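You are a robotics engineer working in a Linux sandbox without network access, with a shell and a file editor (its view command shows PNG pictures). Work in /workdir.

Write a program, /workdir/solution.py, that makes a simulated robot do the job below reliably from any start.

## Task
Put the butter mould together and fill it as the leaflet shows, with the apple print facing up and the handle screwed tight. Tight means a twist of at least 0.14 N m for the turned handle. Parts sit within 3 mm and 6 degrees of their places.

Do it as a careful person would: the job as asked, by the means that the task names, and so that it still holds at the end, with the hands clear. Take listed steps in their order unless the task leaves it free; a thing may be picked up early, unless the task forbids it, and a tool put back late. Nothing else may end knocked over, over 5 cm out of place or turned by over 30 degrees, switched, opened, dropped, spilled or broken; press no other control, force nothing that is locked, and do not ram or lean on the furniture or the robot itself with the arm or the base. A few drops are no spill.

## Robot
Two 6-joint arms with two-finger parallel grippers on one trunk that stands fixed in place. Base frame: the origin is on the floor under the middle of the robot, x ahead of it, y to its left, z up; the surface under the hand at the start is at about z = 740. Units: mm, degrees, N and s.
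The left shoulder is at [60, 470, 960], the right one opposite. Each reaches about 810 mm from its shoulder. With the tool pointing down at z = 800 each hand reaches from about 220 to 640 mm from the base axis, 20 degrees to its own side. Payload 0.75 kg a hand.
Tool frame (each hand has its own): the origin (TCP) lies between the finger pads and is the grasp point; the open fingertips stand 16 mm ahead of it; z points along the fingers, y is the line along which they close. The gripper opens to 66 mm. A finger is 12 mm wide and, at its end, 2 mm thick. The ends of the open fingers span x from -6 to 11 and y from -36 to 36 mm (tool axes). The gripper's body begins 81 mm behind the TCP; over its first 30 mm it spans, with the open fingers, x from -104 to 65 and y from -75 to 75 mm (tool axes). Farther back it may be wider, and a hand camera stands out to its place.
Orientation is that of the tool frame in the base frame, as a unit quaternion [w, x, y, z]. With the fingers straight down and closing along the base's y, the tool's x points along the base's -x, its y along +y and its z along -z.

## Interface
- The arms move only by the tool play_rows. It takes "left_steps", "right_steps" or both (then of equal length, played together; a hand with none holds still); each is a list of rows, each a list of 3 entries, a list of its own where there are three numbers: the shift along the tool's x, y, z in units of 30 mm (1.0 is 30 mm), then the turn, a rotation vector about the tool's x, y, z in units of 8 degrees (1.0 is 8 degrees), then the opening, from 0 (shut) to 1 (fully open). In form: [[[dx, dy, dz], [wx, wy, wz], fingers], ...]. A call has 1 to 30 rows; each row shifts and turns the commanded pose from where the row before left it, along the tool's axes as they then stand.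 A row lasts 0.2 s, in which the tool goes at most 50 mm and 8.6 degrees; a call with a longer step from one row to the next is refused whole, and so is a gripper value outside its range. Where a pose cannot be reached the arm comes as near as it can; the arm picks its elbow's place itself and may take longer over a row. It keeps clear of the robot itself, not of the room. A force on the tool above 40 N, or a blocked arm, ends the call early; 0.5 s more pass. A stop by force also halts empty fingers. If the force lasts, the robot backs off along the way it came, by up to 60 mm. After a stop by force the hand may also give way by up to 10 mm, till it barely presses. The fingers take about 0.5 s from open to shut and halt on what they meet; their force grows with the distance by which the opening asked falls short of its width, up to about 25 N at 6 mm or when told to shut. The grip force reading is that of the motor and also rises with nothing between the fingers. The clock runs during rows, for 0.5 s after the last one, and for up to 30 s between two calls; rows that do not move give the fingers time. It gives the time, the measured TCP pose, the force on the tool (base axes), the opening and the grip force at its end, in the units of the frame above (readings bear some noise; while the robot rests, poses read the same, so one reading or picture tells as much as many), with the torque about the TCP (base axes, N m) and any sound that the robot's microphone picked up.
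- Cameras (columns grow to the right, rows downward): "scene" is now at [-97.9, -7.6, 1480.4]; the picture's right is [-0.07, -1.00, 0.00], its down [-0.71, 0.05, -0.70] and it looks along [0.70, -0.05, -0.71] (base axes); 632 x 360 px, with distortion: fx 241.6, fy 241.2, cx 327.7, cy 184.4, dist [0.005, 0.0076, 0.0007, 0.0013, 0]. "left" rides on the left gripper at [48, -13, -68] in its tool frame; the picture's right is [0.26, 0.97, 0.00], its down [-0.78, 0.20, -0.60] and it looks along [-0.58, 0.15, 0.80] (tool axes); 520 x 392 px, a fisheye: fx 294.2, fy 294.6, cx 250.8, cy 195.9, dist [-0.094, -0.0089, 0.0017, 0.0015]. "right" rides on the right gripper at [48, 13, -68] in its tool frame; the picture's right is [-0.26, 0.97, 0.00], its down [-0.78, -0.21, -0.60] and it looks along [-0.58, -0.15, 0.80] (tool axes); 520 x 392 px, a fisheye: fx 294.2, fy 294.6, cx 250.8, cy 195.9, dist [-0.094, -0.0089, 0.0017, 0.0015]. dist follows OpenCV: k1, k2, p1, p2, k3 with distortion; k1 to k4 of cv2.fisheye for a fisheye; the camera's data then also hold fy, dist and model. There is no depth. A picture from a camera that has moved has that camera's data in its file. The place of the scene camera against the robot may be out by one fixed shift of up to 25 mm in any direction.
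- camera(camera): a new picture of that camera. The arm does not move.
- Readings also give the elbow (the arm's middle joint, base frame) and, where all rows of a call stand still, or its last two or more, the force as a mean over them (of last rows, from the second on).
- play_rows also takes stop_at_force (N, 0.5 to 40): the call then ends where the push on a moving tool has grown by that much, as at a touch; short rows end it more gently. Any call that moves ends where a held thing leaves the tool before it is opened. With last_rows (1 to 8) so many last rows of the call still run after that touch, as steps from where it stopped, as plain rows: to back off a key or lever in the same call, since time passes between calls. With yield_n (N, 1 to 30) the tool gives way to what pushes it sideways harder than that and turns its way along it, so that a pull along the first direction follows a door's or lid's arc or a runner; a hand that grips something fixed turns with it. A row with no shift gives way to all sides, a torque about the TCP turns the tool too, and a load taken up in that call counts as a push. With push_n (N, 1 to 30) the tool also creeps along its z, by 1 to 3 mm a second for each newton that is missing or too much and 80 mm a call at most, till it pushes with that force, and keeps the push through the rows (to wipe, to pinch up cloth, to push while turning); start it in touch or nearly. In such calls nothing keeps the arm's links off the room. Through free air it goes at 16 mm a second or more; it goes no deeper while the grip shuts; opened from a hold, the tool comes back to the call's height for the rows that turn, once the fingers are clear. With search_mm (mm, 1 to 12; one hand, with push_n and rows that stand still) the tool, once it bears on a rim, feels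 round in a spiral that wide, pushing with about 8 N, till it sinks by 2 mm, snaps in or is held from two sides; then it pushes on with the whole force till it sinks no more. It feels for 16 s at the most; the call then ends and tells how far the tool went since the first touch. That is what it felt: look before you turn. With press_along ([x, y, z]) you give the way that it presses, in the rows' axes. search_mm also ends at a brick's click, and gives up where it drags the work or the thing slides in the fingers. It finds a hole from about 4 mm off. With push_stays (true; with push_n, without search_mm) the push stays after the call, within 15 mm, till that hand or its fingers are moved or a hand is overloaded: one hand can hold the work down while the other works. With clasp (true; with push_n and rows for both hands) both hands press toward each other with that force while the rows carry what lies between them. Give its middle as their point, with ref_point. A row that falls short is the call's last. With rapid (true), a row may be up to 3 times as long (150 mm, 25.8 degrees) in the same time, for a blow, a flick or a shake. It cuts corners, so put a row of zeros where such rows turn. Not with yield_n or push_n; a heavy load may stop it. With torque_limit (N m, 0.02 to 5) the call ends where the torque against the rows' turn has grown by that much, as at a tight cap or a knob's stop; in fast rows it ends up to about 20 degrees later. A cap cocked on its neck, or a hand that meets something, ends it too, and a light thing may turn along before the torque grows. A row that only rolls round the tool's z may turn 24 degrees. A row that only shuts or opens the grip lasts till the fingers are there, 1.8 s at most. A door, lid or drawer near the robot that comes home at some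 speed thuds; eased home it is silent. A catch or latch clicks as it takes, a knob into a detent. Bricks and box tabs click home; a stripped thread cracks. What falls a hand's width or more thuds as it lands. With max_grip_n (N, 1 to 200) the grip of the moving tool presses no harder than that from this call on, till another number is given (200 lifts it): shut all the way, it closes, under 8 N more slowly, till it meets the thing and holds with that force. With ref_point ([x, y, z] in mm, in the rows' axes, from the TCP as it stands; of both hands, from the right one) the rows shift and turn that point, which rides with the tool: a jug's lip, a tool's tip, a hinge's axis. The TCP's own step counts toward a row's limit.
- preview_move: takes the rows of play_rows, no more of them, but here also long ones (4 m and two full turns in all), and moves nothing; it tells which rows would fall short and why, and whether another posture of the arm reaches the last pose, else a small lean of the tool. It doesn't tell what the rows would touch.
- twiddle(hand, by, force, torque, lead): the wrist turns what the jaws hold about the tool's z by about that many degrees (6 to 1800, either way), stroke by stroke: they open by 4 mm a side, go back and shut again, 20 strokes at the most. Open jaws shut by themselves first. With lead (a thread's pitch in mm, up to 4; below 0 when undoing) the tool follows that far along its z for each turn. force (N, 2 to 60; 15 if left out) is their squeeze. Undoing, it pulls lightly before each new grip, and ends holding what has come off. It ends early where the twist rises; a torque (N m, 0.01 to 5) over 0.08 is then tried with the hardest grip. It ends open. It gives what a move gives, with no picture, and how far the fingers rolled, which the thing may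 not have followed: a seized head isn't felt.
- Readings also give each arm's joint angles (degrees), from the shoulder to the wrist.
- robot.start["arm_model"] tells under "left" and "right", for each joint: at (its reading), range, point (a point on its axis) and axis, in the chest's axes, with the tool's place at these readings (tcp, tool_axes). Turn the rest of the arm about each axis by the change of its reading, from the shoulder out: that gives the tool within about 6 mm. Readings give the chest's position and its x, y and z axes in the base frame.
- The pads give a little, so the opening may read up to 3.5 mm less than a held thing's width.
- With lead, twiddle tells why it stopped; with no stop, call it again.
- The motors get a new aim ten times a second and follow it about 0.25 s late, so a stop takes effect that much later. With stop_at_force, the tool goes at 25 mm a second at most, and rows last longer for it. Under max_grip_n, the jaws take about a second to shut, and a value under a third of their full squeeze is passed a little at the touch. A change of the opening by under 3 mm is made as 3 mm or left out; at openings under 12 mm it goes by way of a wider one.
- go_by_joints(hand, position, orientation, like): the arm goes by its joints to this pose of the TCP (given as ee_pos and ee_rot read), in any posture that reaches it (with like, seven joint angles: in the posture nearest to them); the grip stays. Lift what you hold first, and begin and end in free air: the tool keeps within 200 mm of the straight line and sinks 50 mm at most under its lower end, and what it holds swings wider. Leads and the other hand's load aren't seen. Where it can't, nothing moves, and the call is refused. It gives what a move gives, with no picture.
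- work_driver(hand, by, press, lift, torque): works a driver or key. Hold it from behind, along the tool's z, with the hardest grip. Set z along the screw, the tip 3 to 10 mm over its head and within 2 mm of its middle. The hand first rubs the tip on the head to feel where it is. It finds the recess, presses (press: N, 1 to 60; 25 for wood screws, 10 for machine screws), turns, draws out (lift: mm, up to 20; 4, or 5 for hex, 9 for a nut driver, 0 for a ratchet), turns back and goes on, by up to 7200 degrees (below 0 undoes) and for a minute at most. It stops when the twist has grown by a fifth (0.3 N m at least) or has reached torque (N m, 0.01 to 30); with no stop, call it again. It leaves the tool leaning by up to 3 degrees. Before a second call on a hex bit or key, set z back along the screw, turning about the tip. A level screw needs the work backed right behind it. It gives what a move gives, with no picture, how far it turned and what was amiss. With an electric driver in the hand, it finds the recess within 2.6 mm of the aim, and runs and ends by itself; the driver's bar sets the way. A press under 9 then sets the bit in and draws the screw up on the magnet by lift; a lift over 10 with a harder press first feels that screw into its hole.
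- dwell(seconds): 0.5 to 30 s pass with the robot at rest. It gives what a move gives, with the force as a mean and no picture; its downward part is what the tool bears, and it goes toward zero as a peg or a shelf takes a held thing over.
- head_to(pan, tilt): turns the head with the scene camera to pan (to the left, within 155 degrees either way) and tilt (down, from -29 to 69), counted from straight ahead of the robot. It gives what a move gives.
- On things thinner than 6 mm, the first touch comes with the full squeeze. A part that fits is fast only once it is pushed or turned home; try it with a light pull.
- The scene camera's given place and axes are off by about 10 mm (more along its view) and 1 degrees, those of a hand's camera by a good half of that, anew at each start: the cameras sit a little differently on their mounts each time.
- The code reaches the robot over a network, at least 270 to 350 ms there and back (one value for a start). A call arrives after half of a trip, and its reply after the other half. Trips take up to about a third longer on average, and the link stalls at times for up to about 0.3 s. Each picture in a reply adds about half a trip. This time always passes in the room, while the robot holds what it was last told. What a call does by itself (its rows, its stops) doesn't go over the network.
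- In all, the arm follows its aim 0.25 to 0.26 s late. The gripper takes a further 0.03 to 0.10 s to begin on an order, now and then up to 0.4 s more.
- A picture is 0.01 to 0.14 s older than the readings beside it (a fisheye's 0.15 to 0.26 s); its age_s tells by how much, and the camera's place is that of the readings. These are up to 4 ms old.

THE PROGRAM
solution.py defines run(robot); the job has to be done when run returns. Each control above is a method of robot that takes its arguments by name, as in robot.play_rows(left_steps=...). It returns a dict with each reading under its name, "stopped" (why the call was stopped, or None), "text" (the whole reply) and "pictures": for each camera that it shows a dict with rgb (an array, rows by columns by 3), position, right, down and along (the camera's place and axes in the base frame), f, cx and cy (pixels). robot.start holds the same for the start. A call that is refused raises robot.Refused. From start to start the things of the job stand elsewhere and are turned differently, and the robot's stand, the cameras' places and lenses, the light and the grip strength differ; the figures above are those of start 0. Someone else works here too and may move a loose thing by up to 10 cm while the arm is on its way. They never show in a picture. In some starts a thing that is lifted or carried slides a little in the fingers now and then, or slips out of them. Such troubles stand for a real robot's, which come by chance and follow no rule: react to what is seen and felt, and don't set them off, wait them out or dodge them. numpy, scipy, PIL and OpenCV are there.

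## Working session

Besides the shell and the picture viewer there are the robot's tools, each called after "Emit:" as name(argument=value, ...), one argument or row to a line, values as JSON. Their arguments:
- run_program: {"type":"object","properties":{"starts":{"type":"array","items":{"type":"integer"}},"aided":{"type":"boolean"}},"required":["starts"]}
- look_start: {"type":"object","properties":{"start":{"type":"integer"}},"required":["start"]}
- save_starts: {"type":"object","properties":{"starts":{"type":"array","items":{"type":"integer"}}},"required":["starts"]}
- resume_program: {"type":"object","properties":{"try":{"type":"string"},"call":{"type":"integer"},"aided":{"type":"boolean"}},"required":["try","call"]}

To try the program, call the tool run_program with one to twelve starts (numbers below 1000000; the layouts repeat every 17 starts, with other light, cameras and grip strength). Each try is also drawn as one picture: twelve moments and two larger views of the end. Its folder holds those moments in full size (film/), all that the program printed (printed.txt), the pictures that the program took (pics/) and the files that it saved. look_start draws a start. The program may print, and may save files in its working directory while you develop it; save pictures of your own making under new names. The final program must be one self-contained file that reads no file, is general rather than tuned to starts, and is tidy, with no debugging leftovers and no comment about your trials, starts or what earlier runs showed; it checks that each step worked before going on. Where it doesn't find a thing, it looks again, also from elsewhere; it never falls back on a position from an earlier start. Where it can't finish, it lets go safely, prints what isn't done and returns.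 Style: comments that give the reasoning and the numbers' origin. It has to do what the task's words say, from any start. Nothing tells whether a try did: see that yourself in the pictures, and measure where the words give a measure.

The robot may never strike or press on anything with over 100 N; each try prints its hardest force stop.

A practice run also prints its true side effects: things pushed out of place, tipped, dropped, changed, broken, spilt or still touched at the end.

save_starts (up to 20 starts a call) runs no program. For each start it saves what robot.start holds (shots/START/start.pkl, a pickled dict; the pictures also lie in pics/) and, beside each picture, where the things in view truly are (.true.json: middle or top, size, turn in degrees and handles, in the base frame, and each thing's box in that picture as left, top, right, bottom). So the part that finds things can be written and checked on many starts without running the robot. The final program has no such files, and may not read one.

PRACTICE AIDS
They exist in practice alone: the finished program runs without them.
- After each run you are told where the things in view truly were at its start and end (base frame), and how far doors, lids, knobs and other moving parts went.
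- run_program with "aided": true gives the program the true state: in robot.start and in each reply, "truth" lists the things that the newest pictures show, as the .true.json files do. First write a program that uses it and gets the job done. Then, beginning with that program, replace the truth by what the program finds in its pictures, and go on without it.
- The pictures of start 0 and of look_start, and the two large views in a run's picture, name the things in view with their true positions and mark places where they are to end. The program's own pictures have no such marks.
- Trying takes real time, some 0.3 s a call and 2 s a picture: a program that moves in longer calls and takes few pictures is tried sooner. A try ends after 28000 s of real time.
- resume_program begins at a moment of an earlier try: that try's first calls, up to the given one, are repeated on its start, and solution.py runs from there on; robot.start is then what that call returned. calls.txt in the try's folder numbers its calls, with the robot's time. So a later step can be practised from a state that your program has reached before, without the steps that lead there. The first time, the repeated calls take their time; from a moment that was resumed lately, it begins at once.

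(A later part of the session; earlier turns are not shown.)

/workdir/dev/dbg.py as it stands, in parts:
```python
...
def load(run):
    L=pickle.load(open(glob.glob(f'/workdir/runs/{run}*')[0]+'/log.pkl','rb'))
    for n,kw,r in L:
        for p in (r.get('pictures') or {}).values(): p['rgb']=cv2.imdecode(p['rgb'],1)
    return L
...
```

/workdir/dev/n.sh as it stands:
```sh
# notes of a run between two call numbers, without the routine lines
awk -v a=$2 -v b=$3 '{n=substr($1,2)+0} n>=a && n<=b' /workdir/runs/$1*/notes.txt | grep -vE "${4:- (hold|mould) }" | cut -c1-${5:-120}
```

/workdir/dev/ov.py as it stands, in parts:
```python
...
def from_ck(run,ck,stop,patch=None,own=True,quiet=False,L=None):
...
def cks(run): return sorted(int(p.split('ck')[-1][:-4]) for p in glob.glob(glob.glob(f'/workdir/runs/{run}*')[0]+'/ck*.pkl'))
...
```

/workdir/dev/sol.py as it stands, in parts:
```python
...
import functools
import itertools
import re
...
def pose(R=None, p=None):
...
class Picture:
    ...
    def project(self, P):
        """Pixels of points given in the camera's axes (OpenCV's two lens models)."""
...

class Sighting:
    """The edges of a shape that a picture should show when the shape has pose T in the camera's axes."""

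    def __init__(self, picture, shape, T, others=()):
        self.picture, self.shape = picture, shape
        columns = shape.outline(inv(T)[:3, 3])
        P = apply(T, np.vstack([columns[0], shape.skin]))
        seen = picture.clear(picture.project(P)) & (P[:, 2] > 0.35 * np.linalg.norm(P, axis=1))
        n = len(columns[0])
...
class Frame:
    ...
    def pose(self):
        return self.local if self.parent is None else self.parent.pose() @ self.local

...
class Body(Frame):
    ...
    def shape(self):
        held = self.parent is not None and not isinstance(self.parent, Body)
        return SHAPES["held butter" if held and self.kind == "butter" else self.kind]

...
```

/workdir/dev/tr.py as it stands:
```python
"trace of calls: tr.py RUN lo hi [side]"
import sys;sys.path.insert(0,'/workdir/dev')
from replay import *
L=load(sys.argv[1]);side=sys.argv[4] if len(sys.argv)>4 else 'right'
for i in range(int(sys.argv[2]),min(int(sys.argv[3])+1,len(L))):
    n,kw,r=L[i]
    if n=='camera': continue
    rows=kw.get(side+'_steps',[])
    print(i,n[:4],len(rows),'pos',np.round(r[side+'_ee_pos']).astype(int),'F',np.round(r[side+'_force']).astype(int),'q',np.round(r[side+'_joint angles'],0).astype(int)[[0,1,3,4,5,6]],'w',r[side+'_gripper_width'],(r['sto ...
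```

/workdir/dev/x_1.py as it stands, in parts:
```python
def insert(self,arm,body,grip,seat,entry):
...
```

```bash
cd /workdir && sh dev/n.sh 038_start57 283 350 'mould|hold' 170; echo; sh dev/n.sh 038_start59 100 200 'XXX' 170
```

```text
[283] down 44 [-0.7 -0.3 45.4 0.3 -0.1 -0.1] [-1.3 -1.6 -0.9]
[284] down 32 [-0.7 0.2 34.4 0.2 0.0 0.0] [-0.7 -0.6 0.3]
[285] down 20 [-0.5 -1.0 22.6 0.1 0.1 0.2] [-3.6 -3.8 -0.7]
[286] down 15 [-0.5 -0.4 16.9 0.1 0.1 0.1] [3.1 5.0 -0.3]
[287] end [-0.6 -0.4 17.8 1.5 -0.1 0.2]
[290] seated end 0.81 [0.0 -0.2 0.6 0.2 -0.5 0.3] [0, 0]
[290] plan clamp 2.94 right [-0.0 -17.9 44.6 -110.4 110.4 29.6] -30
[292] confirm clamp 0.87 [-1.5 0.6 0.5 0.1 0.1 -0.0]
[297] confirm clamp 0.93 [-0.3 0.4 0.3 -0.0 -0.0 0.0]
[300] at grip [-0.8 -0.1 -2.6 -0.1 0.0 0.1]
[310] gripped 0.0 21.2
[310] TROUBLE the clamp is not square between the fingers
[318] LOST clamp
[318] tumble clamp 0.5 [659.9 -188.0 745.4] [14.2 90.4 -14.0]
[318] find ['clamp'] 0.86 [660.1 -188.0 744.2]
[318] plan clamp inf None
[318] nearer clamp inf inf carry None
[318] plan clamp 0.38 right [0.0 13.4 43.2 124.7 124.7 -5.4] 0
[320] confirm clamp 0.85 [2.1 1.2 1.3 -0.0 -0.0 -0.1]
[324] confirm clamp 0.88 [0.0 0.3 0.8 -0.1 -0.0 0.0]
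[326] at grip [0.1 1.0 -1.0 -0.1 0.1 0.1]
[327] gripped 8.8 27.2
[331] wait [-0.4 3.3 45.7 2.4 0.4 -0.2]
[336] hover [-0.7 1.4 34.0 0.2 0.1 -0.3]
[340] hover [-0.1 -0.7 29.8 -0.4 0.0 0.1]
[341] down 20 [-0.2 -0.6 20.3 -0.2 0.1 -0.0] [1.1 2.9 -0.2]
[342] down 8 [-0.5 -0.7 9.4 0.0 -0.1 -0.2] [-2.4 -3.9 -1.2]
[343] down -1 [-0.4 -1.0 0.2 -0.1 -0.0 0.1] [0.6 0.2 0.3]
[344] end [-0.3 -0.9 0.1 -0.2 -0.1 0.0]
[347] seated clamp 0.81 [-0.4 -0.9 -0.2 -0.1 0.0 0.1] [0, 0]
[347] plan clamp inf None
[347] nearer clamp inf inf carry None
[347] TROUBLE the clamp is out of reach

[102] confirm base 0.79 [15.5 13.6 0.5 -0.2 0.0 1.6]
[102] site 215 [340.0 0.0 150.0] 1.53 []
[104] confirm base 0.76 [-0.1 -0.1 0.2 -0.2 -0.2 0.1]
[106] confirm base 0.76 [-0.1 0.1 0.3 -0.0 -0.0 0.0]
[107] at grip [0.9 0.3 0.5 -0.1 0.2 -0.1]
[108] gripped 57.8 22.3
[111] hold 0.83 [1.0 -0.0 0.8 0.1 -1.4 -0.1]
[113] hold 0.8 [1.0 -0.1 0.8 0.1 -1.3 -0.1]
[116] set down [0.2 0.4 0.8 0.1 0.0 -0.2]
[119] confirm base 0.76 [0.3 -0.1 0.5 -0.1 0.0 -0.3]
[119] plan print 0.02 left [2.5 0.0 19.2 0.0 175.0 0.0] 0
[122] confirm print 0.94 [-0.2 0.3 0.6 0.0 -0.0 -0.2]
[125] confirm print 0.9 [-0.0 -0.2 0.1 0.0 -0.1 -0.1]
[126] at grip [0.6 0.1 -0.3 -0.1 0.0 -0.3]
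[127] gripped 55.8 22.6
[128] TROUBLE stopped in row 11 (left hand): the held thing left the tool; the commanded pose is now the measured one
[136] find ['print'] 0.88 [537.0 203.2 746.7]
[142] site 0 [340.4 -0.5 -30.2] 0.03 []
[142] plan print 0.02 left [-2.5 0.0 19.2 -179.8 0.0 7.9] 0
[144] confirm print 0.94 [0.1 0.1 0.3 0.0 0.0 -0.0]
[147] confirm print 0.91 [0.4 -0.1 0.1 0.0 0.1 0.0]
[148] at grip [-0.8 0.1 -1.7 0.0 -0.2 0.2]
[149] gripped 55.8 22.2
[151] hold 0.87 [-1.4 -0.2 -1.6 -0.3 0.2 0.1]
[153] hold 0.92 [-12.4 -0.3 10.4 -0.4 -0.1 0.3]
[153] mould []
[153] wait [11.7 -1.8 41.7 -0.7 0.2 0.2]
[158] hold 0.89 [-3.0 -0.3 -4.0 -0.5 7.3 0.0]
[158] mould [('base', 0.79)]
[158] hover [-14.9 -1.7 6.7 0.1 7.8 -0.2]
[163] hold 0.88 [-2.9 -0.2 -3.5 -0.5 8.4 -0.0]
[163] mould [('base', 0.55)]
[163] hover [-0.3 0.5 12.1 -0.2 0.6 0.2]
[164] down 5 [-1.3 2.5 9.4 0.3 0.5 -0.3] [-1.9 3.6 -1.0]
[165] down -1 [-3.3 3.3 8.8 0.6 1.0 -0.1] [4.8 -9.8 6.1]
[166] feel : it sank and bears again, or is held from [2.8, -2.2, -4.1]
[167] hold 0.92 [-4.3 -0.2 0.4 -0.4 14.6 -0.0]
[167] mould [('base', 0.58)]
[167] end [-8.4 4.0 8.0 0.8 7.3 -0.4]
[167] AGAIN print [-8.4 4.0 8.0 0.8 7.3 -0.4]
[169] hold 0.93 [-4.3 -0.2 0.3 -0.4 14.7 -0.0]
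[169] mould [('base', 0.63)]
[169] wait [-5.9 6.6 23.5 1.5 7.1 -0.6]
[173] hold 0.93 [-4.4 -0.2 0.4 -0.4 14.7 -0.1]
[173] mould [('base', 0.66)]
[173] hover [-0.5 -0.3 20.4 -0.2 -0.1 -0.2]
[177] hold 0.93 [-4.3 -0.2 0.4 -0.3 14.7 -0.1]
[177] mould [('base', 0.58)]
[177] hover [-0.0 -0.5 12.8 -0.0 -0.0 0.2]
[178] down 5 [-0.6 0.4 9.4 0.2 0.4 -0.1] [3.1 -5.9 0.7]
[179] down -1 [-2.1 1.8 9.3 0.5 0.6 0.0] [4.3 -8.3 6.8]
[180] feel None [3.3, -1.3, -5.7]
[181] anchor stopped in row 2 (left hand): the force on the too True
[182] hold 0.93 [-3.4 -0.2 5.9 -0.2 13.1 -0.2]
[182] mould [('base', 0.59)]
[182] end [-7.1 2.1 10.6 1.0 0.6 1.0]
[182] AGAIN print [-7.1 2.1 10.6 1.0 0.6 1.0]
[184] hold 0.91 [-3.3 -0.1 5.9 -0.1 13.1 -0.3]
[184] mould [('base', 0.66)]
[184] wait [-6.2 1.5 23.5 0.6 0.4 0.7]
[189] hold 0.93 [-3.4 -0.1 5.9 -0.1 13.2 -0.3]
[189] mould [('base', 0.61)]
[189] hover [0.8 0.6 22.1 0.1 0.1 -0.0]
[191] hold 0.93 [-3.4 -0.1 5.9 -0.1 13.2 -0.3]
[191] mould [('base', 0.57)]
[191] hover [0.9 0.6 15.1 -0.0 0.1 -0.1]
[192] down 5 [0.8 1.5 9.7 0.3 0.2 -0.1] [-5.8 10.1 -0.1]
[193] down -1 [-2.0 3.5 9.2 0.4 0.5 0.0] [2.0 -2.8 5.8]
[194] feel None [0.6, 2.4, -5.1]
[195] anchor stopped in row 3 (left hand): the force on the too True
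[196] hold 0.9 [-2.8 -0.1 10.8 0.0 11.9 -0.2]
[196] mould []
[196] end [-1.5 0.8 9.7 1.5 1.9 1.3]
[196] AGAIN print [-1.5 0.8 9.7 1.5 1.9 1.3]
[198] hold 0.87 [-2.6 -0.2 11.0 -0.2 12.1 -0.1]
[198] mould [('base', 0.61)]
[198] wait [-1.0 1.6 21.2 1.4 1.8 2.1]
```

```bash
cd /workdir/dev && python tr.py 038_start57 286 312
```

```text
286 play 17 pos [388 -72 842] F [3 5 0] q [ 50  38  75   3  64 -26] w 8.8    []
288 play 3 pos [388 -72 842] F [-6 -6 -2] q [ 50  38  75   3  65 -26] w 19.9    []
289 play 25 pos [387 -73 886] F [ 1  1 -2] q [ 49  35  72   3  71 -26] w 19.9    []
291 play 13 pos [ 662 -219  832] F [-19  -6   3] q [ 16  58  46  27  58 -57] w 50.0    []
293 play 21 pos [ 660 -216  809] F [3 0 2] q [ 16  59  47  28  55 -58] w 50.0    []
294 play 15 pos [ 658 -220  798] F [ 8  3 -2] q [ 16  60  48  29  54 -59] w 50.0    []
295 play 15 pos [ 657 -220  800] F [ 5  1 -3] q [ 16  59  49  29  54 -60] w 50.0    []
296 play 15 pos [ 660 -221  803] F [ 1  1 -3] q [ 16  59  48  28  54 -59] w 50.0    []
298 play 19 pos [ 660 -221  792] F [-3  0 -1] q [ 16  60  49  29  52 -60] w 50.0    []
299 play 15 pos [ 660 -221  792] F [-10  -2   0] q [ 16  60  48  29  52 -60] w 50.0    []
300 play 15 pos [ 659 -221  790] F [-14  -3   1] q [ 16  60  48  29  53 -60] w 50.0    []
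301 play 3 pos [ 660 -221  790] F [-6 -2  1] q [ 16  60  48  29  52 -60] w 42.8    []
302 play 3 pos [ 660 -221  790] F [-15  -4   1] q [ 16  60  48  29  53 -60] w 38.9    []
303 play 3 pos [ 661 -221  791] F [ 6  1 -1] q [ 16  60  48  29  52 -60] w 34.9    []
304 play 3 pos [ 661 -221  790] F [12  3 -1] q [ 16  60  48  29  52 -60] w 30.9    []
305 play 3 pos [ 661 -221  790] F [-1 -1  0] q [ 16  60  48  29  52 -60] w 26.9    []
306 play 3 pos [ 661 -221  790] F [0 0 0] q [ 16  60  48  29  52 -60] w 23.0    []
307 play 3 pos [ 661 -221  790] F [ 0 -1  0] q [ 16  60  48  29  52 -60] w 19.0    []
308 play 3 pos [ 661 -221  790] F [0 0 0] q [ 16  60  48  29  52 -60] w 16.0    []
309 play 3 pos [ 661 -220  790] F [7 2 0] q [ 16  60  48  30  52 -61] w 10.9    []
310 play 3 pos [ 661 -220  790] F [5 1 1] q [ 16  60  49  30  52 -61] w 0.0    []
311 play 3 pos [ 661 -220  790] F [5 1 0] q [ 16  60  49  30  52 -61] w 11.1    []
312 play 25 pos [ 661 -219  831] F [17  5 -1] q [ 16  57  47  28  56 -58] w 11.1    []
```

```bash
cd /workdir/dev && python ov.py 038_start57 292,297,314,316 1.2 && cp ../tmp/a.png ../tmp/b.png && python ov.py 038_start59 151,153,158,163,169,173 0.85; sh n.sh 038_start59 200 480 'hold|hover|down|wait|mould|anchor' 120
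```

```text
[208] feel None [0.1, -1.7, 0.3]
[210] end [-5.0 3.6 10.0 0.6 2.8 0.9]
[210] AGAIN print [-5.0 3.6 10.0 0.6 2.8 0.9]
[211] TROUBLE the print does not go in
[219] tumble print 0.38 [340.4 0.7 777.2] [-7.3 -5.1 -30.6]
[219] find ['print'] 0.8 [340.4 1.1 778.2]
[225] site 0 [339.6 3.7 -31.3] 0.04 ['print']
[225] nearer print inf 4.62 carry right [69.9 -165.0 -43.3 0.9 7.7 0.9] 0
[229] confirm print 0.95 [1.4 -0.7 0.5 0.1 0.1 0.1]
[232] confirm print 0.97 [0.0 -0.1 -0.2 0.0 0.1 0.0]
[236] at grip [0.7 1.3 1.9 -0.6 0.1 0.2]
[237] gripped 56.0 22.2
[246] confirm print 0.97 [-0.3 -0.4 0.6 -0.0 0.1 0.3]
[246] plan print 0.0 right [3.5 0.0 18.5 0.0 180.0 0.0] 0
[248] confirm print 0.92 [1.1 -0.4 0.4 -0.0 -0.1 0.0]
[250] confirm print 0.9 [-0.1 -0.1 0.4 0.0 -0.0 -0.1]
[251] at grip [-0.4 0.9 -0.9 -0.3 -0.1 0.2]
[252] gripped 55.8 21.5
[268] lag [0.7 -4.9 5.6 -1.0 0.0 -0.1]
[269] feel None [-0.1, 0.3, -3.2]
[271] end [0.0 -5.2 6.3 -2.1 6.5 -0.4]
[271] AGAIN print [0.0 -5.2 6.3 -2.1 6.5 -0.4]
[283] lag [0.8 -4.9 5.2 -1.3 -0.2 -0.2]
[284] feel None [0.6, 1.1, -2.2]
[286] end [-0.0 -5.6 6.9 -0.3 7.1 -1.0]
[286] AGAIN print [-0.0 -5.6 6.9 -0.3 7.1 -1.0]
[297] feel None [0.9, 1.2, 0.0]
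[299] end [0.5 -6.0 8.2 -1.2 4.1 -1.4]
[299] AGAIN print [0.5 -6.0 8.2 -1.2 4.1 -1.4]
[309] feel None [-1.0, -6.9, -1.4]
[311] end [-4.2 4.3 6.9 -1.5 6.9 0.1]
[311] AGAIN print [-4.2 4.3 6.9 -1.5 6.9 0.1]
[312] TROUBLE the print does not go in
[320] tumble print 0.28 [339.3 -4.4 780.3] [3.7 0.5 152.6]
[320] tumble print 0.26 [338.4 -4.6 791.1] [32.1 4.5 -26.4]
[320] tumble print 0.25 [339.2 -1.3 785.2] [4.3 -29.9 151.9]
[320] tumble print 0.25 [337.6 -5.3 791.7] [46.1 -5.3 -27.7]
[320] tumble print 0.25 [363.6 -24.0 801.4] [60.3 -10.3 168.9]
[320] find ['print'] 0.72 [338.7 -4.5 780.2]
[326] site 0 [341.0 2.3 -31.2] 0.04 ['print']
[326] nearer print inf 4.6 carry right [-67.5 162.0 -36.3 -5.2 -0.0 179.4] 0
[328] confirm print 0.8 [-0.1 0.1 1.5 -0.0 0.1 -0.2]
[331] confirm print 0.87 [0.1 -0.1 0.3 -0.4 0.4 -0.9]
[332] at grip [-0.5 1.0 -1.3 -0.6 -0.0 0.0]
[333] gripped 55.8 21.6
[343] confirm print 0.97 [0.1 -0.6 0.4 -0.0 0.0 0.0]
[343] plan print 0.0 right [-3.5 0.0 18.5 -180.0 0.0 0.0] 0
[345] confirm print 0.96 [-0.1 0.2 0.2 0.0 0.0 0.0]
[349] confirm print 0.95 [-0.5 -0.1 -0.1 -0.0 0.0 -0.1]
[350] at grip [-0.2 -1.5 -0.2 0.2 -0.1 -0.2]
[351] gripped 55.8 22.1
[368] lag [0.2 -5.7 5.7 -1.1 -0.2 0.1]
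[369] feel None [0.6, -1.4, -3.1]
[371] end [-1.3 -4.1 7.8 -1.0 7.8 -0.1]
[371] AGAIN print [-1.3 -4.1 7.8 -1.0 7.8 -0.1]
[384] feel None [0.2, -1.8, -2.9]
[386] end [-0.2 -3.4 6.8 -1.3 7.6 -0.6]
[386] AGAIN print [-0.2 -3.4 6.8 -1.3 7.6 -0.6]
[401] feel None [-0.6, -3.7, -3.2]
[403] end [1.3 0.7 5.8 -1.7 0.4 0.3]
[403] AGAIN print [1.3 0.7 5.8 -1.7 0.4 0.3]
[414] feel None [0.2, -0.2, -3.5]
[416] end [-1.0 -4.3 10.0 -0.6 0.6 -1.9]
[416] AGAIN print [-1.0 -4.3 10.0 -0.6 0.6 -1.9]
[417] TROUBLE the print does not go in
[425] tumble print 0.32 [327.5 9.7 770.0] [-0.2 -1.7 149.1]
[425] find ['print'] 0.84 [327.4 8.6 770.7]
[431] plan side 0.24 left [20.9 -0.0 65.2 -179.3 0.0 15.7] 0
[435] confirm side 0.91 [-0.4 1.6 0.0 0.0 -0.0 0.1]
[439] confirm side 0.97 [-0.2 -0.1 0.4 -0.0 -0.1 0.1]
[440] at grip [-1.3 -0.0 -0.5 0.2 0.1 0.0]
[441] gripped 11.5 22.5
[457] feel None [-0.7, 4.2, -1.5]
[459] end [3.2 0.8 0.5 0.6 -0.1 0.1]
[462] seated side 0.88 [1.4 0.3 0.4 0.4 -0.4 0.1] [0]
[462] plan side 0.0 left [-20.5 0.0 64.0 0.0 180.0 0.0] 0
[464] confirm side 0.78 [0.6 -3.6 0.8 -0.6 -0.1 0.5]
[467] confirm side 0.86 [1.0 0.7 -0.3 0.3 0.3 -0.5]
[470] confirm side 0.88 [0.8 -0.1 -0.4 0.3 -0.0 0.0]
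[474] at grip [-0.4 17.8 -17.6 -3.5 -0.7 -0.0]
[475] FORCE stopped in row 10  left [-14.6 30.3 91.2 8.2 46.2 65.3]
[480] confirm side 0.79 [-1.0 -1.3 -0.7 0.1 -0.1 0.3]
```

View /workdir/tmp/b.png

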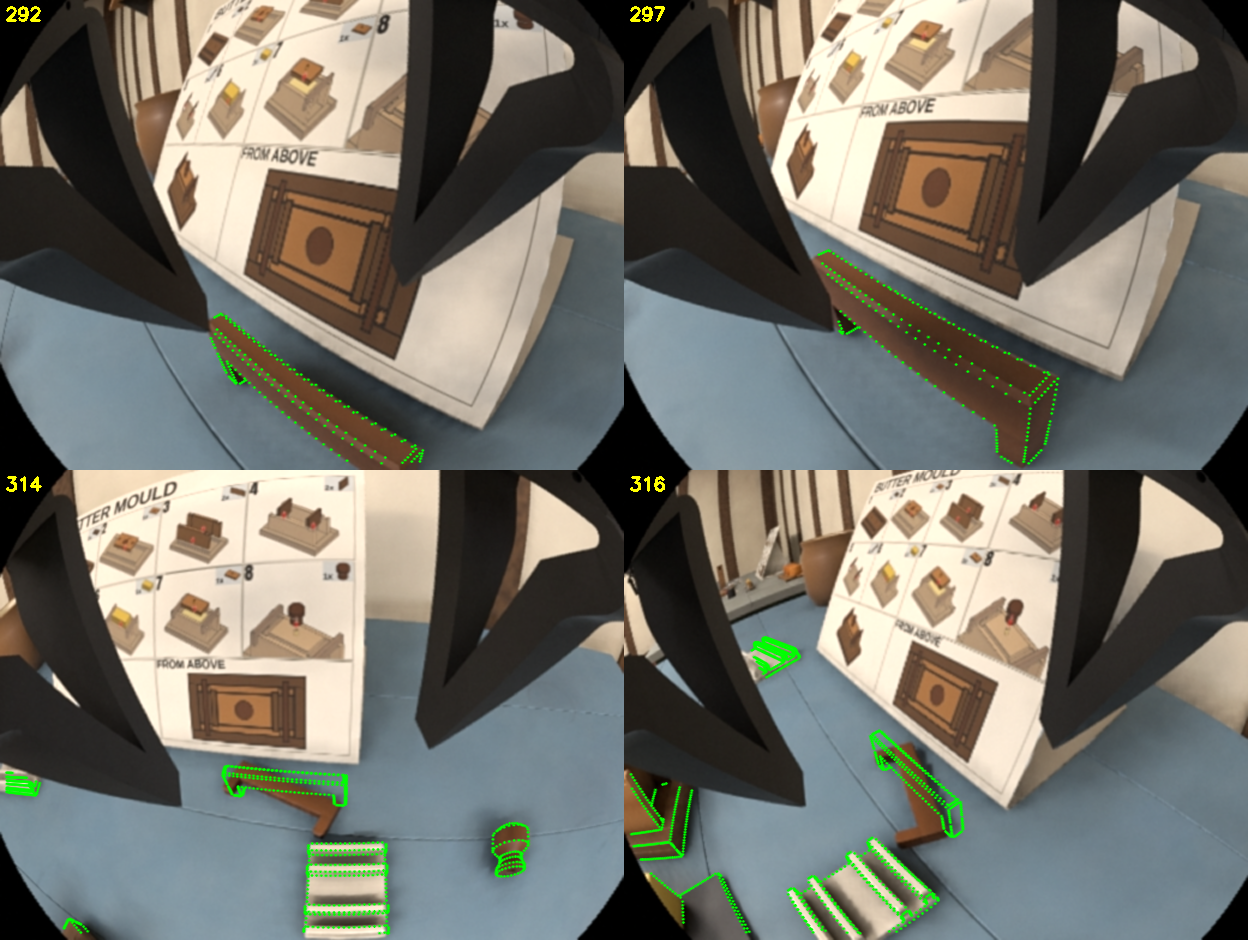

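View /workdir/tmp/a.png

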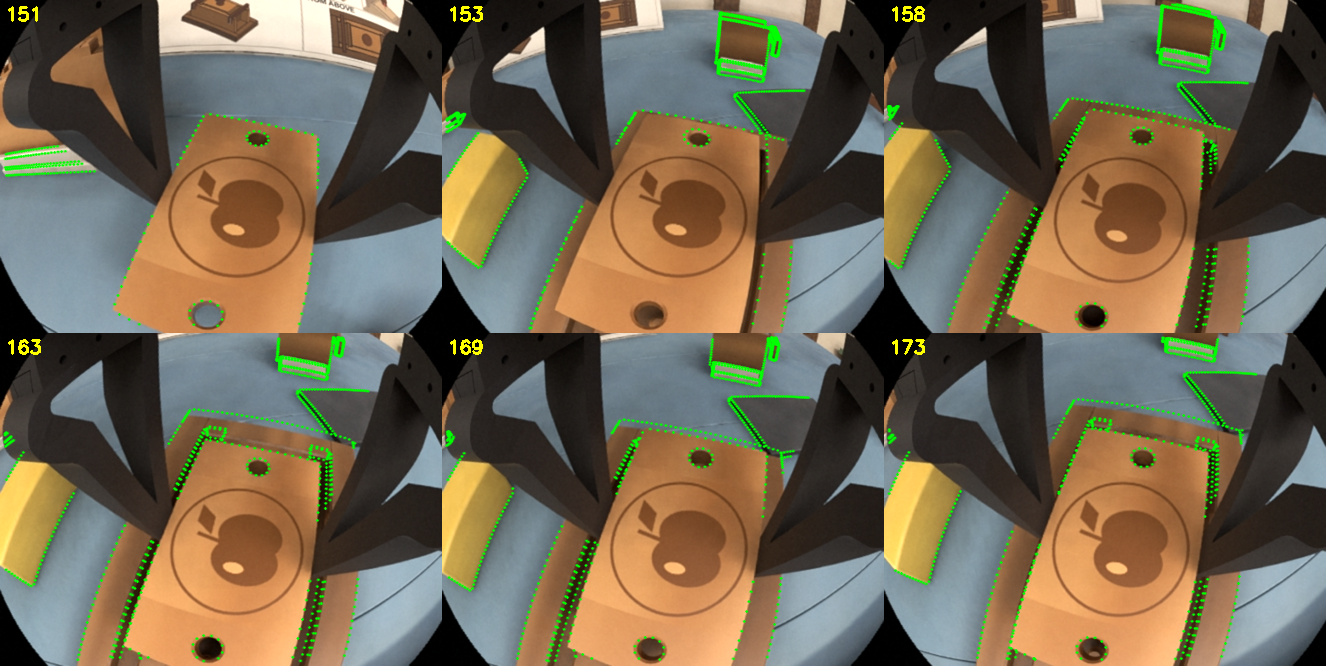

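```bash
cd /workdir/dev && cat > st1.py <<'E'
"elbow angles at grips, force stops by elbow angle"
import sys;sys.path.insert(0,'/workdir/dev')
import pickle,glob,re,numpy as np,collections
H=collections.Counter();S=collections.Counter();out=[]
for d in sorted(glob.glob('/workdir/runs/03[1-9]*')):
    try: L=pickle.load(open(d+'/log.pkl','rb'))
    except Exception: continue
    N=open(d+'/notes.txt').read()
    for i,(n,kw,r) in enumerate(L):
        if n!='play_rows' or 'stop_at_force' in kw or 'push_n' in kw: continue
        side='left' if 'left_steps' in kw else 'right'
        e=r[side+'_joint angles'][3];w=r[side+'_gripper_width']
        b=int(e//5*5) if e<70 else 70;H[b]+=1
        if 'force on the tool passed' in (r['stopped'] or '') and not(d.endswith('038_start52') and i>232): S[b]+=1;out.append((d[-11:],i,int(e),int(w)))
for b in sorted(H): print(b,H[b],S[b])
print(out)
E
python st1.py; cd ..; grep -h -B0 -E "plan (clamp)" runs/03[1-8]*/notes.txt | awk '{print $NF}' | sort | uniq -c; grep -E "not square" runs/03[0-8]*/notes.txt | cut -c1-120; cat dev/sl.py; python dev/sl.py 038
```

```text
10 1 0
15 19 1
20 24 3
25 34 0
30 71 0
35 183 1
40 566 8
45 850 13
50 1184 15
55 1343 9
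60 1559 4
65 1361 1
70 7291 2
[('031_start19', 91, 43, 57), ('031_start19', 92, 43, 57), ('031_start19', 93, 44, 57), ('031_start19', 94, 44, 57), ('031_start19', 95, 45, 57), ('031_start19', 96, 45, 57), ('031_start19', 97, 46, 57), ('031_start19', 98, 47, 57), ('031_start19', 99, 47, 57), ('031_start19', 100, 49, 57), ('031_start19', 101, 48, 57), ('031_start19', 102, 49, 57), ('031_start19', 103, 49, 57), ('031_start19', 104, 50, 57), ('031_start19', 105, 50, 57), ('031_start19', 106, 51, 57), ('031_start19', 107, 51, 57), ('031_start19', 108, 52, 57), ('031_start19', 109, 53, 57), ('031_start19', 110, 52, 57), ('031_start19', 111, 53, 57), ('031_start19', 112, 54, 57), ('031_start19', 113, 54, 57), ('031_start19', 114, 54, 57), ('031_start19', 142, 45, 57), ('031_start19', 143, 47, 57), ('031_start19', 144, 48, 57), ('031_start19', 145, 51, 57), ('032_start19', 13, 39, 57), ('032_start19', 16, 43, 57), ('032_start19', 19, 43, 57), ('032_start19', 22, 42, 57), ('032_start19', 25, 41, 57), ('032_start19', 28, 45, 57), ('034_start27', 92, 52, 57), ('034_start27', 93, 53, 57), ('034_start30', 90, 63, 57), ('034_start30', 91, 63, 57), ('034_start30', 95, 62, 57), ('036_start44', 89, 52, 57), ('037_start47', 108, 57, 57), ('037_start47', 109, 58, 57), ('037_start47', 110, 57, 57), ('037_start47', 111, 58, 57), ('037_start47', 112, 58, 57), ('037_start47', 113, 58, 57), ('037_start47', 114, 59, 57), ('037_start47', 115, 59, 57), ('037_start47', 116, 58, 57), ('037_start47', 117, 60, 57), ('037_start47', 147, 65, 57), ('038_start52', 199, 16, 54), ('038_start52', 205, 20, 54), ('038_start52', 206, 21, 54), ('038_start52', 210, 20, 54), ('038_start59', 475, 91, 29), ('038_start59', 484, 89, 32)]
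     89 --
      3 -30
      9 -45
     62 0
      2 15
      3 30
     11 None
runs/038_start57/notes.txt:[310] TROUBLE the clamp is not square between the fingers
"slides in the fingers, from the notes"
import glob,re,sys,numpy as np
for f in sorted(glob.glob('/workdir/runs/%s*/notes.txt'%(sys.argv[1] if len(sys.argv)>1 else '03[1-9]'))):
    out=[];kind=None;last=None;n=0
    for l in open(f):
        w=l.split()
        if len(w)<2: continue
        if w[1]=='confirm': kind=w[2]
        if w[1]=='gripped': last=np.zeros(6);first=True;n+=1
        if w[1]=='hold':
            v=np.array(re.search(r'\[([^\]]*)\]\s*$',l)[1].split(),float);d=v-last;last=v
            if np.hypot(d[0],d[2])>(3.2 if first else 2) or abs(d[4])>3: out.append(f"{w[0]}{kind}{'*'*first}({d[0]:.0f},{d[2]:.0f},{d[4]:.0f})")
            first=False
        if 'left the tool' in l: out.append(w[0]+kind+' OUT')
    print(f.split('/')[3],n,' '.join(out))
038_start51 21 [69]butter OUT [289]end(0,-7,-0) [316]clamp(4,-4,-16) [357]clamp(1,0,-3) [373]butter(0,-3,-0)
038_start52 5 [158]side(1,-1,-3)
038_start53 18 
038_start54 17 [200]end*(2,3,1) [399]handle*(-0,2,5)
038_start55 17 
038_start56 19 [200]side(0,2,-3) [308]end*(-1,1,-4) [352]clamp*(3,-2,0)
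038_start57 10 [99]print(-6,17,-0) [104]print(6,-16,1) [150]side(-0,-2,-4) [181]side*(-5,-19,2) [182]side OUT [287]end(-2,1,1)
038_start58 17 
038_start59 23 [128]print OUT [153]print(-11,12,-0) [158]print(9,-14,7) [167]print(-1,4,6) [182]print(1,6,-2) [196]print(1,5,-1) [271]print(1,4,-7) [286]print(1,3,-7) [299]print(1,0,-4) [311]print(1,1,-8) [335]print*(-2,-3,4) [356]print(0,-4,-0) [371]print(-2,5,8) [386]print(-1,4,8) [416]print(-0,4,1) [444]side*(-8,-16,-1) [459]side(-2,-4,-3) [703]butter(-0,-7,0) [791]handle(-2,3,-8)
038_start60 19 
```

```bash
cd /workdir/dev && python sl.py '03[4-7]' | cut -c1-220; cat > hs.py <<'E'
"all guesses of check_hold at given calls: hs.py RUN:call ..."
import sys;sys.path.insert(0,'/workdir/dev')
from ov import *
for arg in sys.argv[1:]:
    run,call=arg.split(':');call=int(call)
    def patch(G):
        r0=G['Sighting'].refine;s0=G['World'].see
        def refine(s,T,cov,x):
            r=r0(s,T,cov,x);G['last']=G.get('last',[])+[(round(float(r[3]),2),int(s.weight.sum()),int(s.weight.sum()*r[3]))];return r
        def see(w,p,b,*a,**k):
            G['last']=[];r=s0(w,p,b,*a,**k)
            if p.index==call and p.arm.held is b: print('  ',G['last'],r,G['unstep'](G['inv'](b.local@p.arm.grip.after)))
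            return r
        G['Sighting'].refine=refine;G['World'].see=see
    print(arg);from_ck(run,max(c for c in cks(run) if c<call),call+2,patch,True,True)
E
python hs.py 038_start59:153 038_start57:99 038_start51:289 | cut -c1-150
```

```text
034_start26 19 
034_start27 20 [343]butter*(3,-2,-1) [440]handle*(-1,1,10)
034_start28 14 [188]end*(-3,3,-0)
034_start29 18 [71]butter*(3,-2,-0)
034_start30 19 [101]base(0,-2,-5) [277]end(0,-3,-0) [292]end(-2,-0,5) [376]butter*(-1,-1,4) [406]press(-0,-3,0)
034_start31 16 [249]end*(2,3,0) [264]end(-2,0,10) [309]clamp(-5,2,2) [315]clamp(3,-1,-1) [340]clamp(-4,1,-2) [343]clamp(5,-1,-2) [363]butter*(2,-10,2) [393]press(0,-5,-0)
034_start32 11 [70]butter OUT [88]butter*(3,-4,-0) [189]side(-0,4,2) [210]side(1,2,-1) [253]end(2,-4,-1) [370]butter*(3,-3,1) [371]butter OUT
034_start33 16 [74]base(-1,-2,0) [148]side OUT [186]side(1,2,-3) [491]handle(-2,13,7) [493]handle(2,-13,4) [503]handle(0,1,3)
034_start34 21 [70]butter*(4,-4,-0) [87]base OUT [256]side(0,0,3) [306]side(-1,0,3) [341]end(-0,-7,0) [525]handle*(1,3,0) [566]handle(0,-4,-1)
034_start36 0 
036_start37 17 [461]handle*(-1,4,0)
036_start39 17 [122]side(2,-3,-6) [323]clamp*(0,-5,-1)
036_start41 18 [324]clamp*(-0,-4,0)
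036_start42 18 
036_start43 19 
036_start44 3 [117]print*(-1,-5,0) [118]print OUT
036_start45 16 
036_start46 18 [295]clamp*(3,-4,1) [412]handle*(-2,3,0)
037_start47 19 [121]base*(-1,-0,3)
037_start48 11 [152]print(-1,2,0)
037_start49 17 [285]end(1,-3,-3) [483]press(-1,-7,0)
037_start50 16 [158]print(0,-7,-0) [169]print(-1,2,0) [208]side(1,2,-2) [265]end(4,-6,-2) [501]press*(1,-9,0)
038_start59:153
   [(0.84, 67, 56), (0.7, 68, 47), (0.84, 67, 56)] 0.8398426931295822 [-1.  -0.2 -1.8 -0.4 -0.   0.2]
   [(0.83, 67, 55), (0.92, 55, 50), (0.83, 67, 55)] 0.9175966755910353 [-12.4  -0.3  10.4  -0.4  -0.1   0.3]
   [(0.81, 73, 59), (0.45, 73, 32), (0.83, 68, 56)] 0.8292157293236169 [-0.9 -0.2 -1.8 -0.4 -0.1  0.2]
   [(0.62, 62, 38), (0.92, 54, 49), (0.82, 67, 55)] 0.9161949764799189 [-12.5  -0.3  10.5  -0.4   0.    0.2]
   [(0.56, 84, 47), (0.5, 80, 40), (0.84, 68, 56)] 0.8353394686299211 [-0.9 -0.2 -1.8 -0.4 -0.1  0.2]
   [(0.66, 60, 39), (0.92, 54, 49), (0.82, 67, 55)] 0.9160680434218159 [-12.6  -0.3  10.6  -0.5   0.1   0.2]
   [(0.45, 92, 42), (0.38, 84, 31), (0.53, 84, 45)] 0.0 [10.6 -0.1 -1.7 -0.3  0.2  0.1]
   [(0.62, 57, 35), (0.91, 52, 47), (0.69, 67, 46)] 0.9128613661114986 [-12.8  -0.3  10.6  -0.5   0.1   0.2]
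038_start57:99
   [(0.73, 74, 54), (0.72, 75, 53), (0.71, 75, 53)] 0.7341925791791968 [ 0.4 -0.3  0.4 -0.1  0.5  0. ]
   [(0.79, 74, 58), (0.81, 63, 50), (0.72, 75, 53)] 0.80912808293388 [-5.7 -0.2 16.9 -0.1 -0.1  0.1]
   [(0.56, 80, 44), (0.48, 73, 35), (0.7, 75, 52)] 0.701551429828008 [ 0.5 -0.2  0.4 -0.1  0.4  0. ]
   [(0.55, 69, 37), (0.81, 62, 49), (0.75, 74, 55)] 0.8055574382024426 [-5.7 -0.2 16.9 -0.1 -0.1  0.2]
   [(0.62, 83, 51), (0.49, 73, 36), (0.65, 82, 53)] 0.6524390243902439 [ 9.9 -0.2  2.3 -0.2 -0.6 -0.1]
   [(0.62, 64, 40), (0.81, 63, 50), (0.8, 74, 58)] 0.8079101537901258 [-5.8 -0.2 16.9 -0.1 -0.   0.2]
   [(0.44, 83, 36), (0.55, 82, 45), (0.66, 82, 54)] 0.6646341463414634 [10.  -0.2  2.3 -0.2 -0.7 -0.1]
   [(0.61, 59, 36), (0.79, 61, 48), (0.81, 55, 44)] 0.8132008110935037 [-14.8  -0.2  14.6  -0.2   0.1   0.1]
038_start51:289
   [(0.4, 72, 29), (0.41, 71, 29), (0.38, 70, 27)] 0.0 [ 0.4  0.  -0.8  0.2  0.  -0.1]
   [(0.56, 72, 40), (0.8, 69, 55), (0.8, 69, 55)] 0.7971347923094773 [ 0.5  0.1 -7.7  0.  -0.2 -0.2]
   [(0.3, 70, 21), (0.8, 69, 55), (0.8, 69, 55)] 0.79723505397163 [ 0.5  0.1 -7.7  0.  -0.2 -0.2]
   [(0.38, 74, 28), (0.57, 70, 40), (0.73, 62, 45)] 0.7346346013401875 [-6.7 -0.  -4.3  0.   6.4 -0. ]
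   [(0.29, 68, 19), (0.45, 73, 32), (0.8, 69, 55)] 0.7969460786394368 [ 0.5  0.1 -7.7  0.  -0.2 -0.2]
   [(0.38, 74, 28), (0.55, 81, 44), (0.72, 62, 45)] 0.7221862606095494 [-6.7 -0.  -4.3  0.   6.4 -0. ]
   [(0.31, 68, 20), (0.42, 73, 31), (0.43, 75, 32)] 0.0 [12.4  0.  -0.8  0.2  0.  -0.1]
   [(0.55, 76, 42), (0.47, 82, 39), (0.65, 65, 42)] 0.6466899454349762 [-12.1   0.   -7.2  -0.    0.9   0. ]
```

```bash
cd /workdir/dev && cat > nc.py <<'E'
"does the held part look the same as in the last picture? nc.py RUN"
import sys;sys.path.insert(0,'/workdir/dev')
from ov import *
for run in sys.argv[1:]:
    out=[];prev={}
    def patch(G):
        c0=G['Hands'].check_hold
        def ch(s,arm):
            b=arm.held;was=b.local.copy();T=G['inv'](arm.camera.pose())@b.pose()
            p=c0(s,arm);d=G['unstep'](b.local@G['inv'](was))
            g=cv2.GaussianBlur(p.maps['shade'],(0,0),1.2)-cv2.GaussianBlur(p.maps['shade'],(0,0),4)
            if prev.get('g') is arm.grip and prev['b'] is b:
                m=np.zeros(g.shape,np.uint8)
                for blk in b.shape.blocks:
                    P=G['apply'](T,np.array(list(G['itertools'].product(*[np.linspace(a,c,6) for a,c in blk.T]))))
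                    P=P[P[:,2]>5]
                    if len(P)>2: cv2.fillConvexPoly(m,cv2.convexHull(p.project(P).round().astype(np.int32)),1)
                m=cv2.erode(m&~p.blocked,np.ones((17,17)),borderValue=0)>0
                a,c=np.tanh(g[m]*20),np.tanh(prev['im'][m]*20)
                out.append('%s%d:%.2f%s'%(b.kind[:2],p.index,np.corrcoef(a,c)[0,1] if m.sum()>50 else -9,'(%.0f,%.0f,%.0f)'%(d[0],d[2],d[4]) if np.hypot(d[0],d[2])>1.2 or abs(d[4])>1.5 else ''))
            prev.update(g=arm.grip,b=b,im=g);return p
        G['Hands'].check_hold=ch
    from_ck(run,cks(run)[0],10**6,patch,True,True)
    print(run,' '.join(out))
E
(timeout 500 python nc.py 038_start51 > ../tmp/n1.txt 2>&1 &); timeout 500 python nc.py 038_start57; sleep 45; cat ../tmp/n1.txt
```

```text
Stopped: the clamp is out of reach. Not done: the clamp is not in place; the butter is not in place; the press is not in place; the handle is not in place; the handle is not tight.
038_start57 ba76:0.73 pr96:0.85 pr99:0.93(6,-17,0) pr104:0.71(-6,16,-1) pr109:0.92 pr114:0.96 pr118:0.74 si150:-0.07(0,2,4) si154:0.89 si159:0.95 si162:0.96 si167:0.29 si208:0.57 si211:0.97 si213:0.98 si217:0.88 en239:0.43 en243:0.75 en248:0.81 en255:0.75 en273:0.32 en276:0.82 en280:0.84 en287:0.75(2,-1,-1) cl331:-0.25(-0,0,2) cl336:0.86 cl340:0.89 cl344:0.85
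The mould is put together and filled, and its handle is tight.
038_start51 bu95:0.13 ba125:0.54 pr146:0.93 pr151:0.95 pr155:0.96 pr158:0.93 si190:0.31(-0,1,2) si194:0.97 si197:0.98 si201:0.94 si217:0.01(-1,1,3) si221:0.95 si224:0.97 si229:0.44(2,-0,-3) si231:0.93 si236:0.93 si238:0.96 si242:0.92 en258:0.07 en261:0.93 en264:0.95 en271:0.70 en289:0.35(-0,7,0) en292:0.94 en295:0.95 en302:0.69 cl316:-0.10(-3,5,16) cl319:0.91 cl322:0.97 cl327:0.85(-0,2,1) cl344:-0.35 cl349:0.91 cl352:0.93 cl357:0.58(-1,-0,3) bu373:0.26(-0,3,0) bu378:0.87 bu382:0.89 bu386:0.85 bu388:0.89 pr408:0.32 pr413:0.87 pr416:0.91 pr418:0.93 ha438:0.62 ha457:0.51 ha479:0.39 ha483:0.84 ha485:0.78 ha488:0.69
```

```bash
cd /workdir && python - <<'E'
import glob,re,collections,numpy as np
S=collections.defaultdict(list)
for f in sorted(glob.glob('runs/03[4-8]*/notes.txt')):
    kind=None
    for l in open(f):
        w=l.split()
        if len(w)<2: continue
        if w[1]=='confirm':
            kind=w[2];S['confirm',kind].append(float(w[3]))
        if w[1]=='mould' and '038_start59' not in f:
            for k,v in re.findall(r"\('(\w+)', ([\d.]+)\)",l): S[kind,k].append(float(v))
for k,v in sorted(S.items()):
    v=np.array(v);print(k,len(v),'zero %.2f'%(v==0).mean(),np.percentile(v[v>0],[3,10,25,50,90]).round(2) if (v>0).any() else '')
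E
cd dev; python ov.py 038_start59 215,217,464,470,480,488 0.85; sh n.sh 038_start59 462 505
```

```text
('butter', 'base') 80 zero 0.00 [0.83 0.92 0.96 1.   1.  ]
('butter', 'clamp') 191 zero 0.01 [0.72 0.81 0.87 0.92 0.99]
('butter', 'end') 82 zero 0.07 [0.6  0.66 0.72 0.81 0.98]
('butter', 'print') 6 zero 0.00 [0.88 0.92 0.98 1.   1.  ]
('butter', 'side') 194 zero 0.00 [0.64 0.73 0.81 0.9  1.  ]
('clamp', 'base') 248 zero 0.00 [0.72 0.78 0.84 0.9  0.96]
('clamp', 'clamp') 137 zero 0.01 [0.64 0.73 0.79 0.88 0.96]
('clamp', 'end') 487 zero 0.02 [0.59 0.65 0.71 0.78 0.91]
('clamp', 'print') 231 zero 0.01 [0.69 0.76 0.85 0.91 0.97]
('clamp', 'side') 513 zero 0.02 [0.67 0.74 0.8  0.85 0.94]
('confirm', 'base') 124 zero 0.01 [0.75 0.76 0.77 0.79 0.82]
('confirm', 'butter') 96 zero 0.00 [0.89 0.92 0.97 0.99 1.  ]
('confirm', 'clamp') 138 zero 0.01 [0.73 0.76 0.81 0.86 0.95]
('confirm', 'end') 181 zero 0.00 [0.75 0.79 0.81 0.85 0.9 ]
('confirm', 'handle') 439 zero 0.03 [0.81 0.85 0.87 0.89 0.94]
('confirm', 'press') 67 zero 0.03 [0.84 0.86 0.89 0.92 0.96]
('confirm', 'print') 131 zero 0.02 [0.88 0.9  0.92 0.93 0.96]
('confirm', 'side') 147 zero 0.00 [0.78 0.8  0.83 0.87 0.93]
('end', 'base') 249 zero 0.00 [0.72 0.79 0.86 0.9  0.98]
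('end', 'end') 132 zero 0.01 [0.66 0.73 0.8  0.87 0.98]
('end', 'print') 253 zero 0.00 [0.62 0.7  0.79 0.89 0.98]
('end', 'side') 492 zero 0.03 [0.64 0.72 0.79 0.84 0.92]
('handle', 'base') 88 zero 0.00 [0.83 0.87 0.92 0.96 1.  ]
('handle', 'butter') 8 zero 0.00 [0.72 0.74 0.86 0.98 1.  ]
('handle', 'clamp') 177 zero 0.02 [0.66 0.77 0.85 0.91 0.98]
('handle', 'end') 117 zero 0.07 [0.59 0.66 0.72 0.82 0.96]
('handle', 'press') 100 zero 0.02 [0.62 0.67 0.78 0.93 1.  ]
('handle', 'print') 10 zero 0.00 [0.65 0.78 0.94 1.   1.  ]
('handle', 'side') 193 zero 0.00 [0.75 0.76 0.8  0.88 1.  ]
('press', 'base') 45 zero 0.00 [0.73 0.85 0.94 0.97 1.  ]
('press', 'butter') 1 zero 0.00 [1. 1. 1. 1. 1.]
('press', 'clamp') 179 zero 0.01 [0.7  0.79 0.88 0.93 0.98]
('press', 'end') 73 zero 0.03 [0.6  0.65 0.74 0.86 0.98]
('press', 'print') 1 zero 0.00 [1. 1. 1. 1. 1.]
('press', 'side') 183 zero 0.00 [0.67 0.74 0.81 0.88 0.97]
('print', 'base') 121 zero 0.01 [0.75 0.77 0.8  0.84 0.9 ]
('side', 'base') 308 zero 0.00 [0.66 0.74 0.78 0.83 0.96]
('side', 'print') 315 zero 0.00 [0.7  0.77 0.82 0.9  0.96]
('side', 'side') 169 zero 0.00 [0.78 0.81 0.82 0.85 0.89]
[462] seated side 0.88 [1.4 0.3 0.4 0.4 -0.4 0.1] [0]
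[462] plan side 0.0 left [-20.5 0.0 64.0 0.0 180.0 0.0] 0
[464] confirm side 0.78 [0.6 -3.6 0.8 -0.6 -0.1 0.5]
[467] confirm side 0.86 [1.0 0.7 -0.3 0.3 0.3 -0.5]
[470] confirm side 0.88 [0.8 -0.1 -0.4 0.3 -0.0 0.0]
[474] at grip [-0.4 17.8 -17.6 -3.5 -0.7 -0.0]
[475] FORCE stopped in row 10  left [-14.6 30.3 91.2 8.2 46.2 65.3]
[480] confirm side 0.79 [-1.0 -1.3 -0.7 0.1 -0.1 0.3]
[484] FORCE stopped in row 11  left [-13.5 32.5 89.6 8.7 40.3 66.3]
[485] at grip [2.1 -28.5 24.8 5.1 1.4 -0.3]
[490] confirm side 0.8 [3.9 -23.4 2.2 0.4 0.4 11.1]
[490] TROUBLE the fingers do not get down to the side
[498] plan side 0.0 left [-20.5 0.0 64.0 0.0 180.0 0.0] 0
[500] confirm side 0.83 [0.9 -1.1 -1.0 -0.7 -0.0 0.1]
[504] confirm side 0.82 [-0.3 -0.3 -0.3 -0.2 0.1 -0.1]
```

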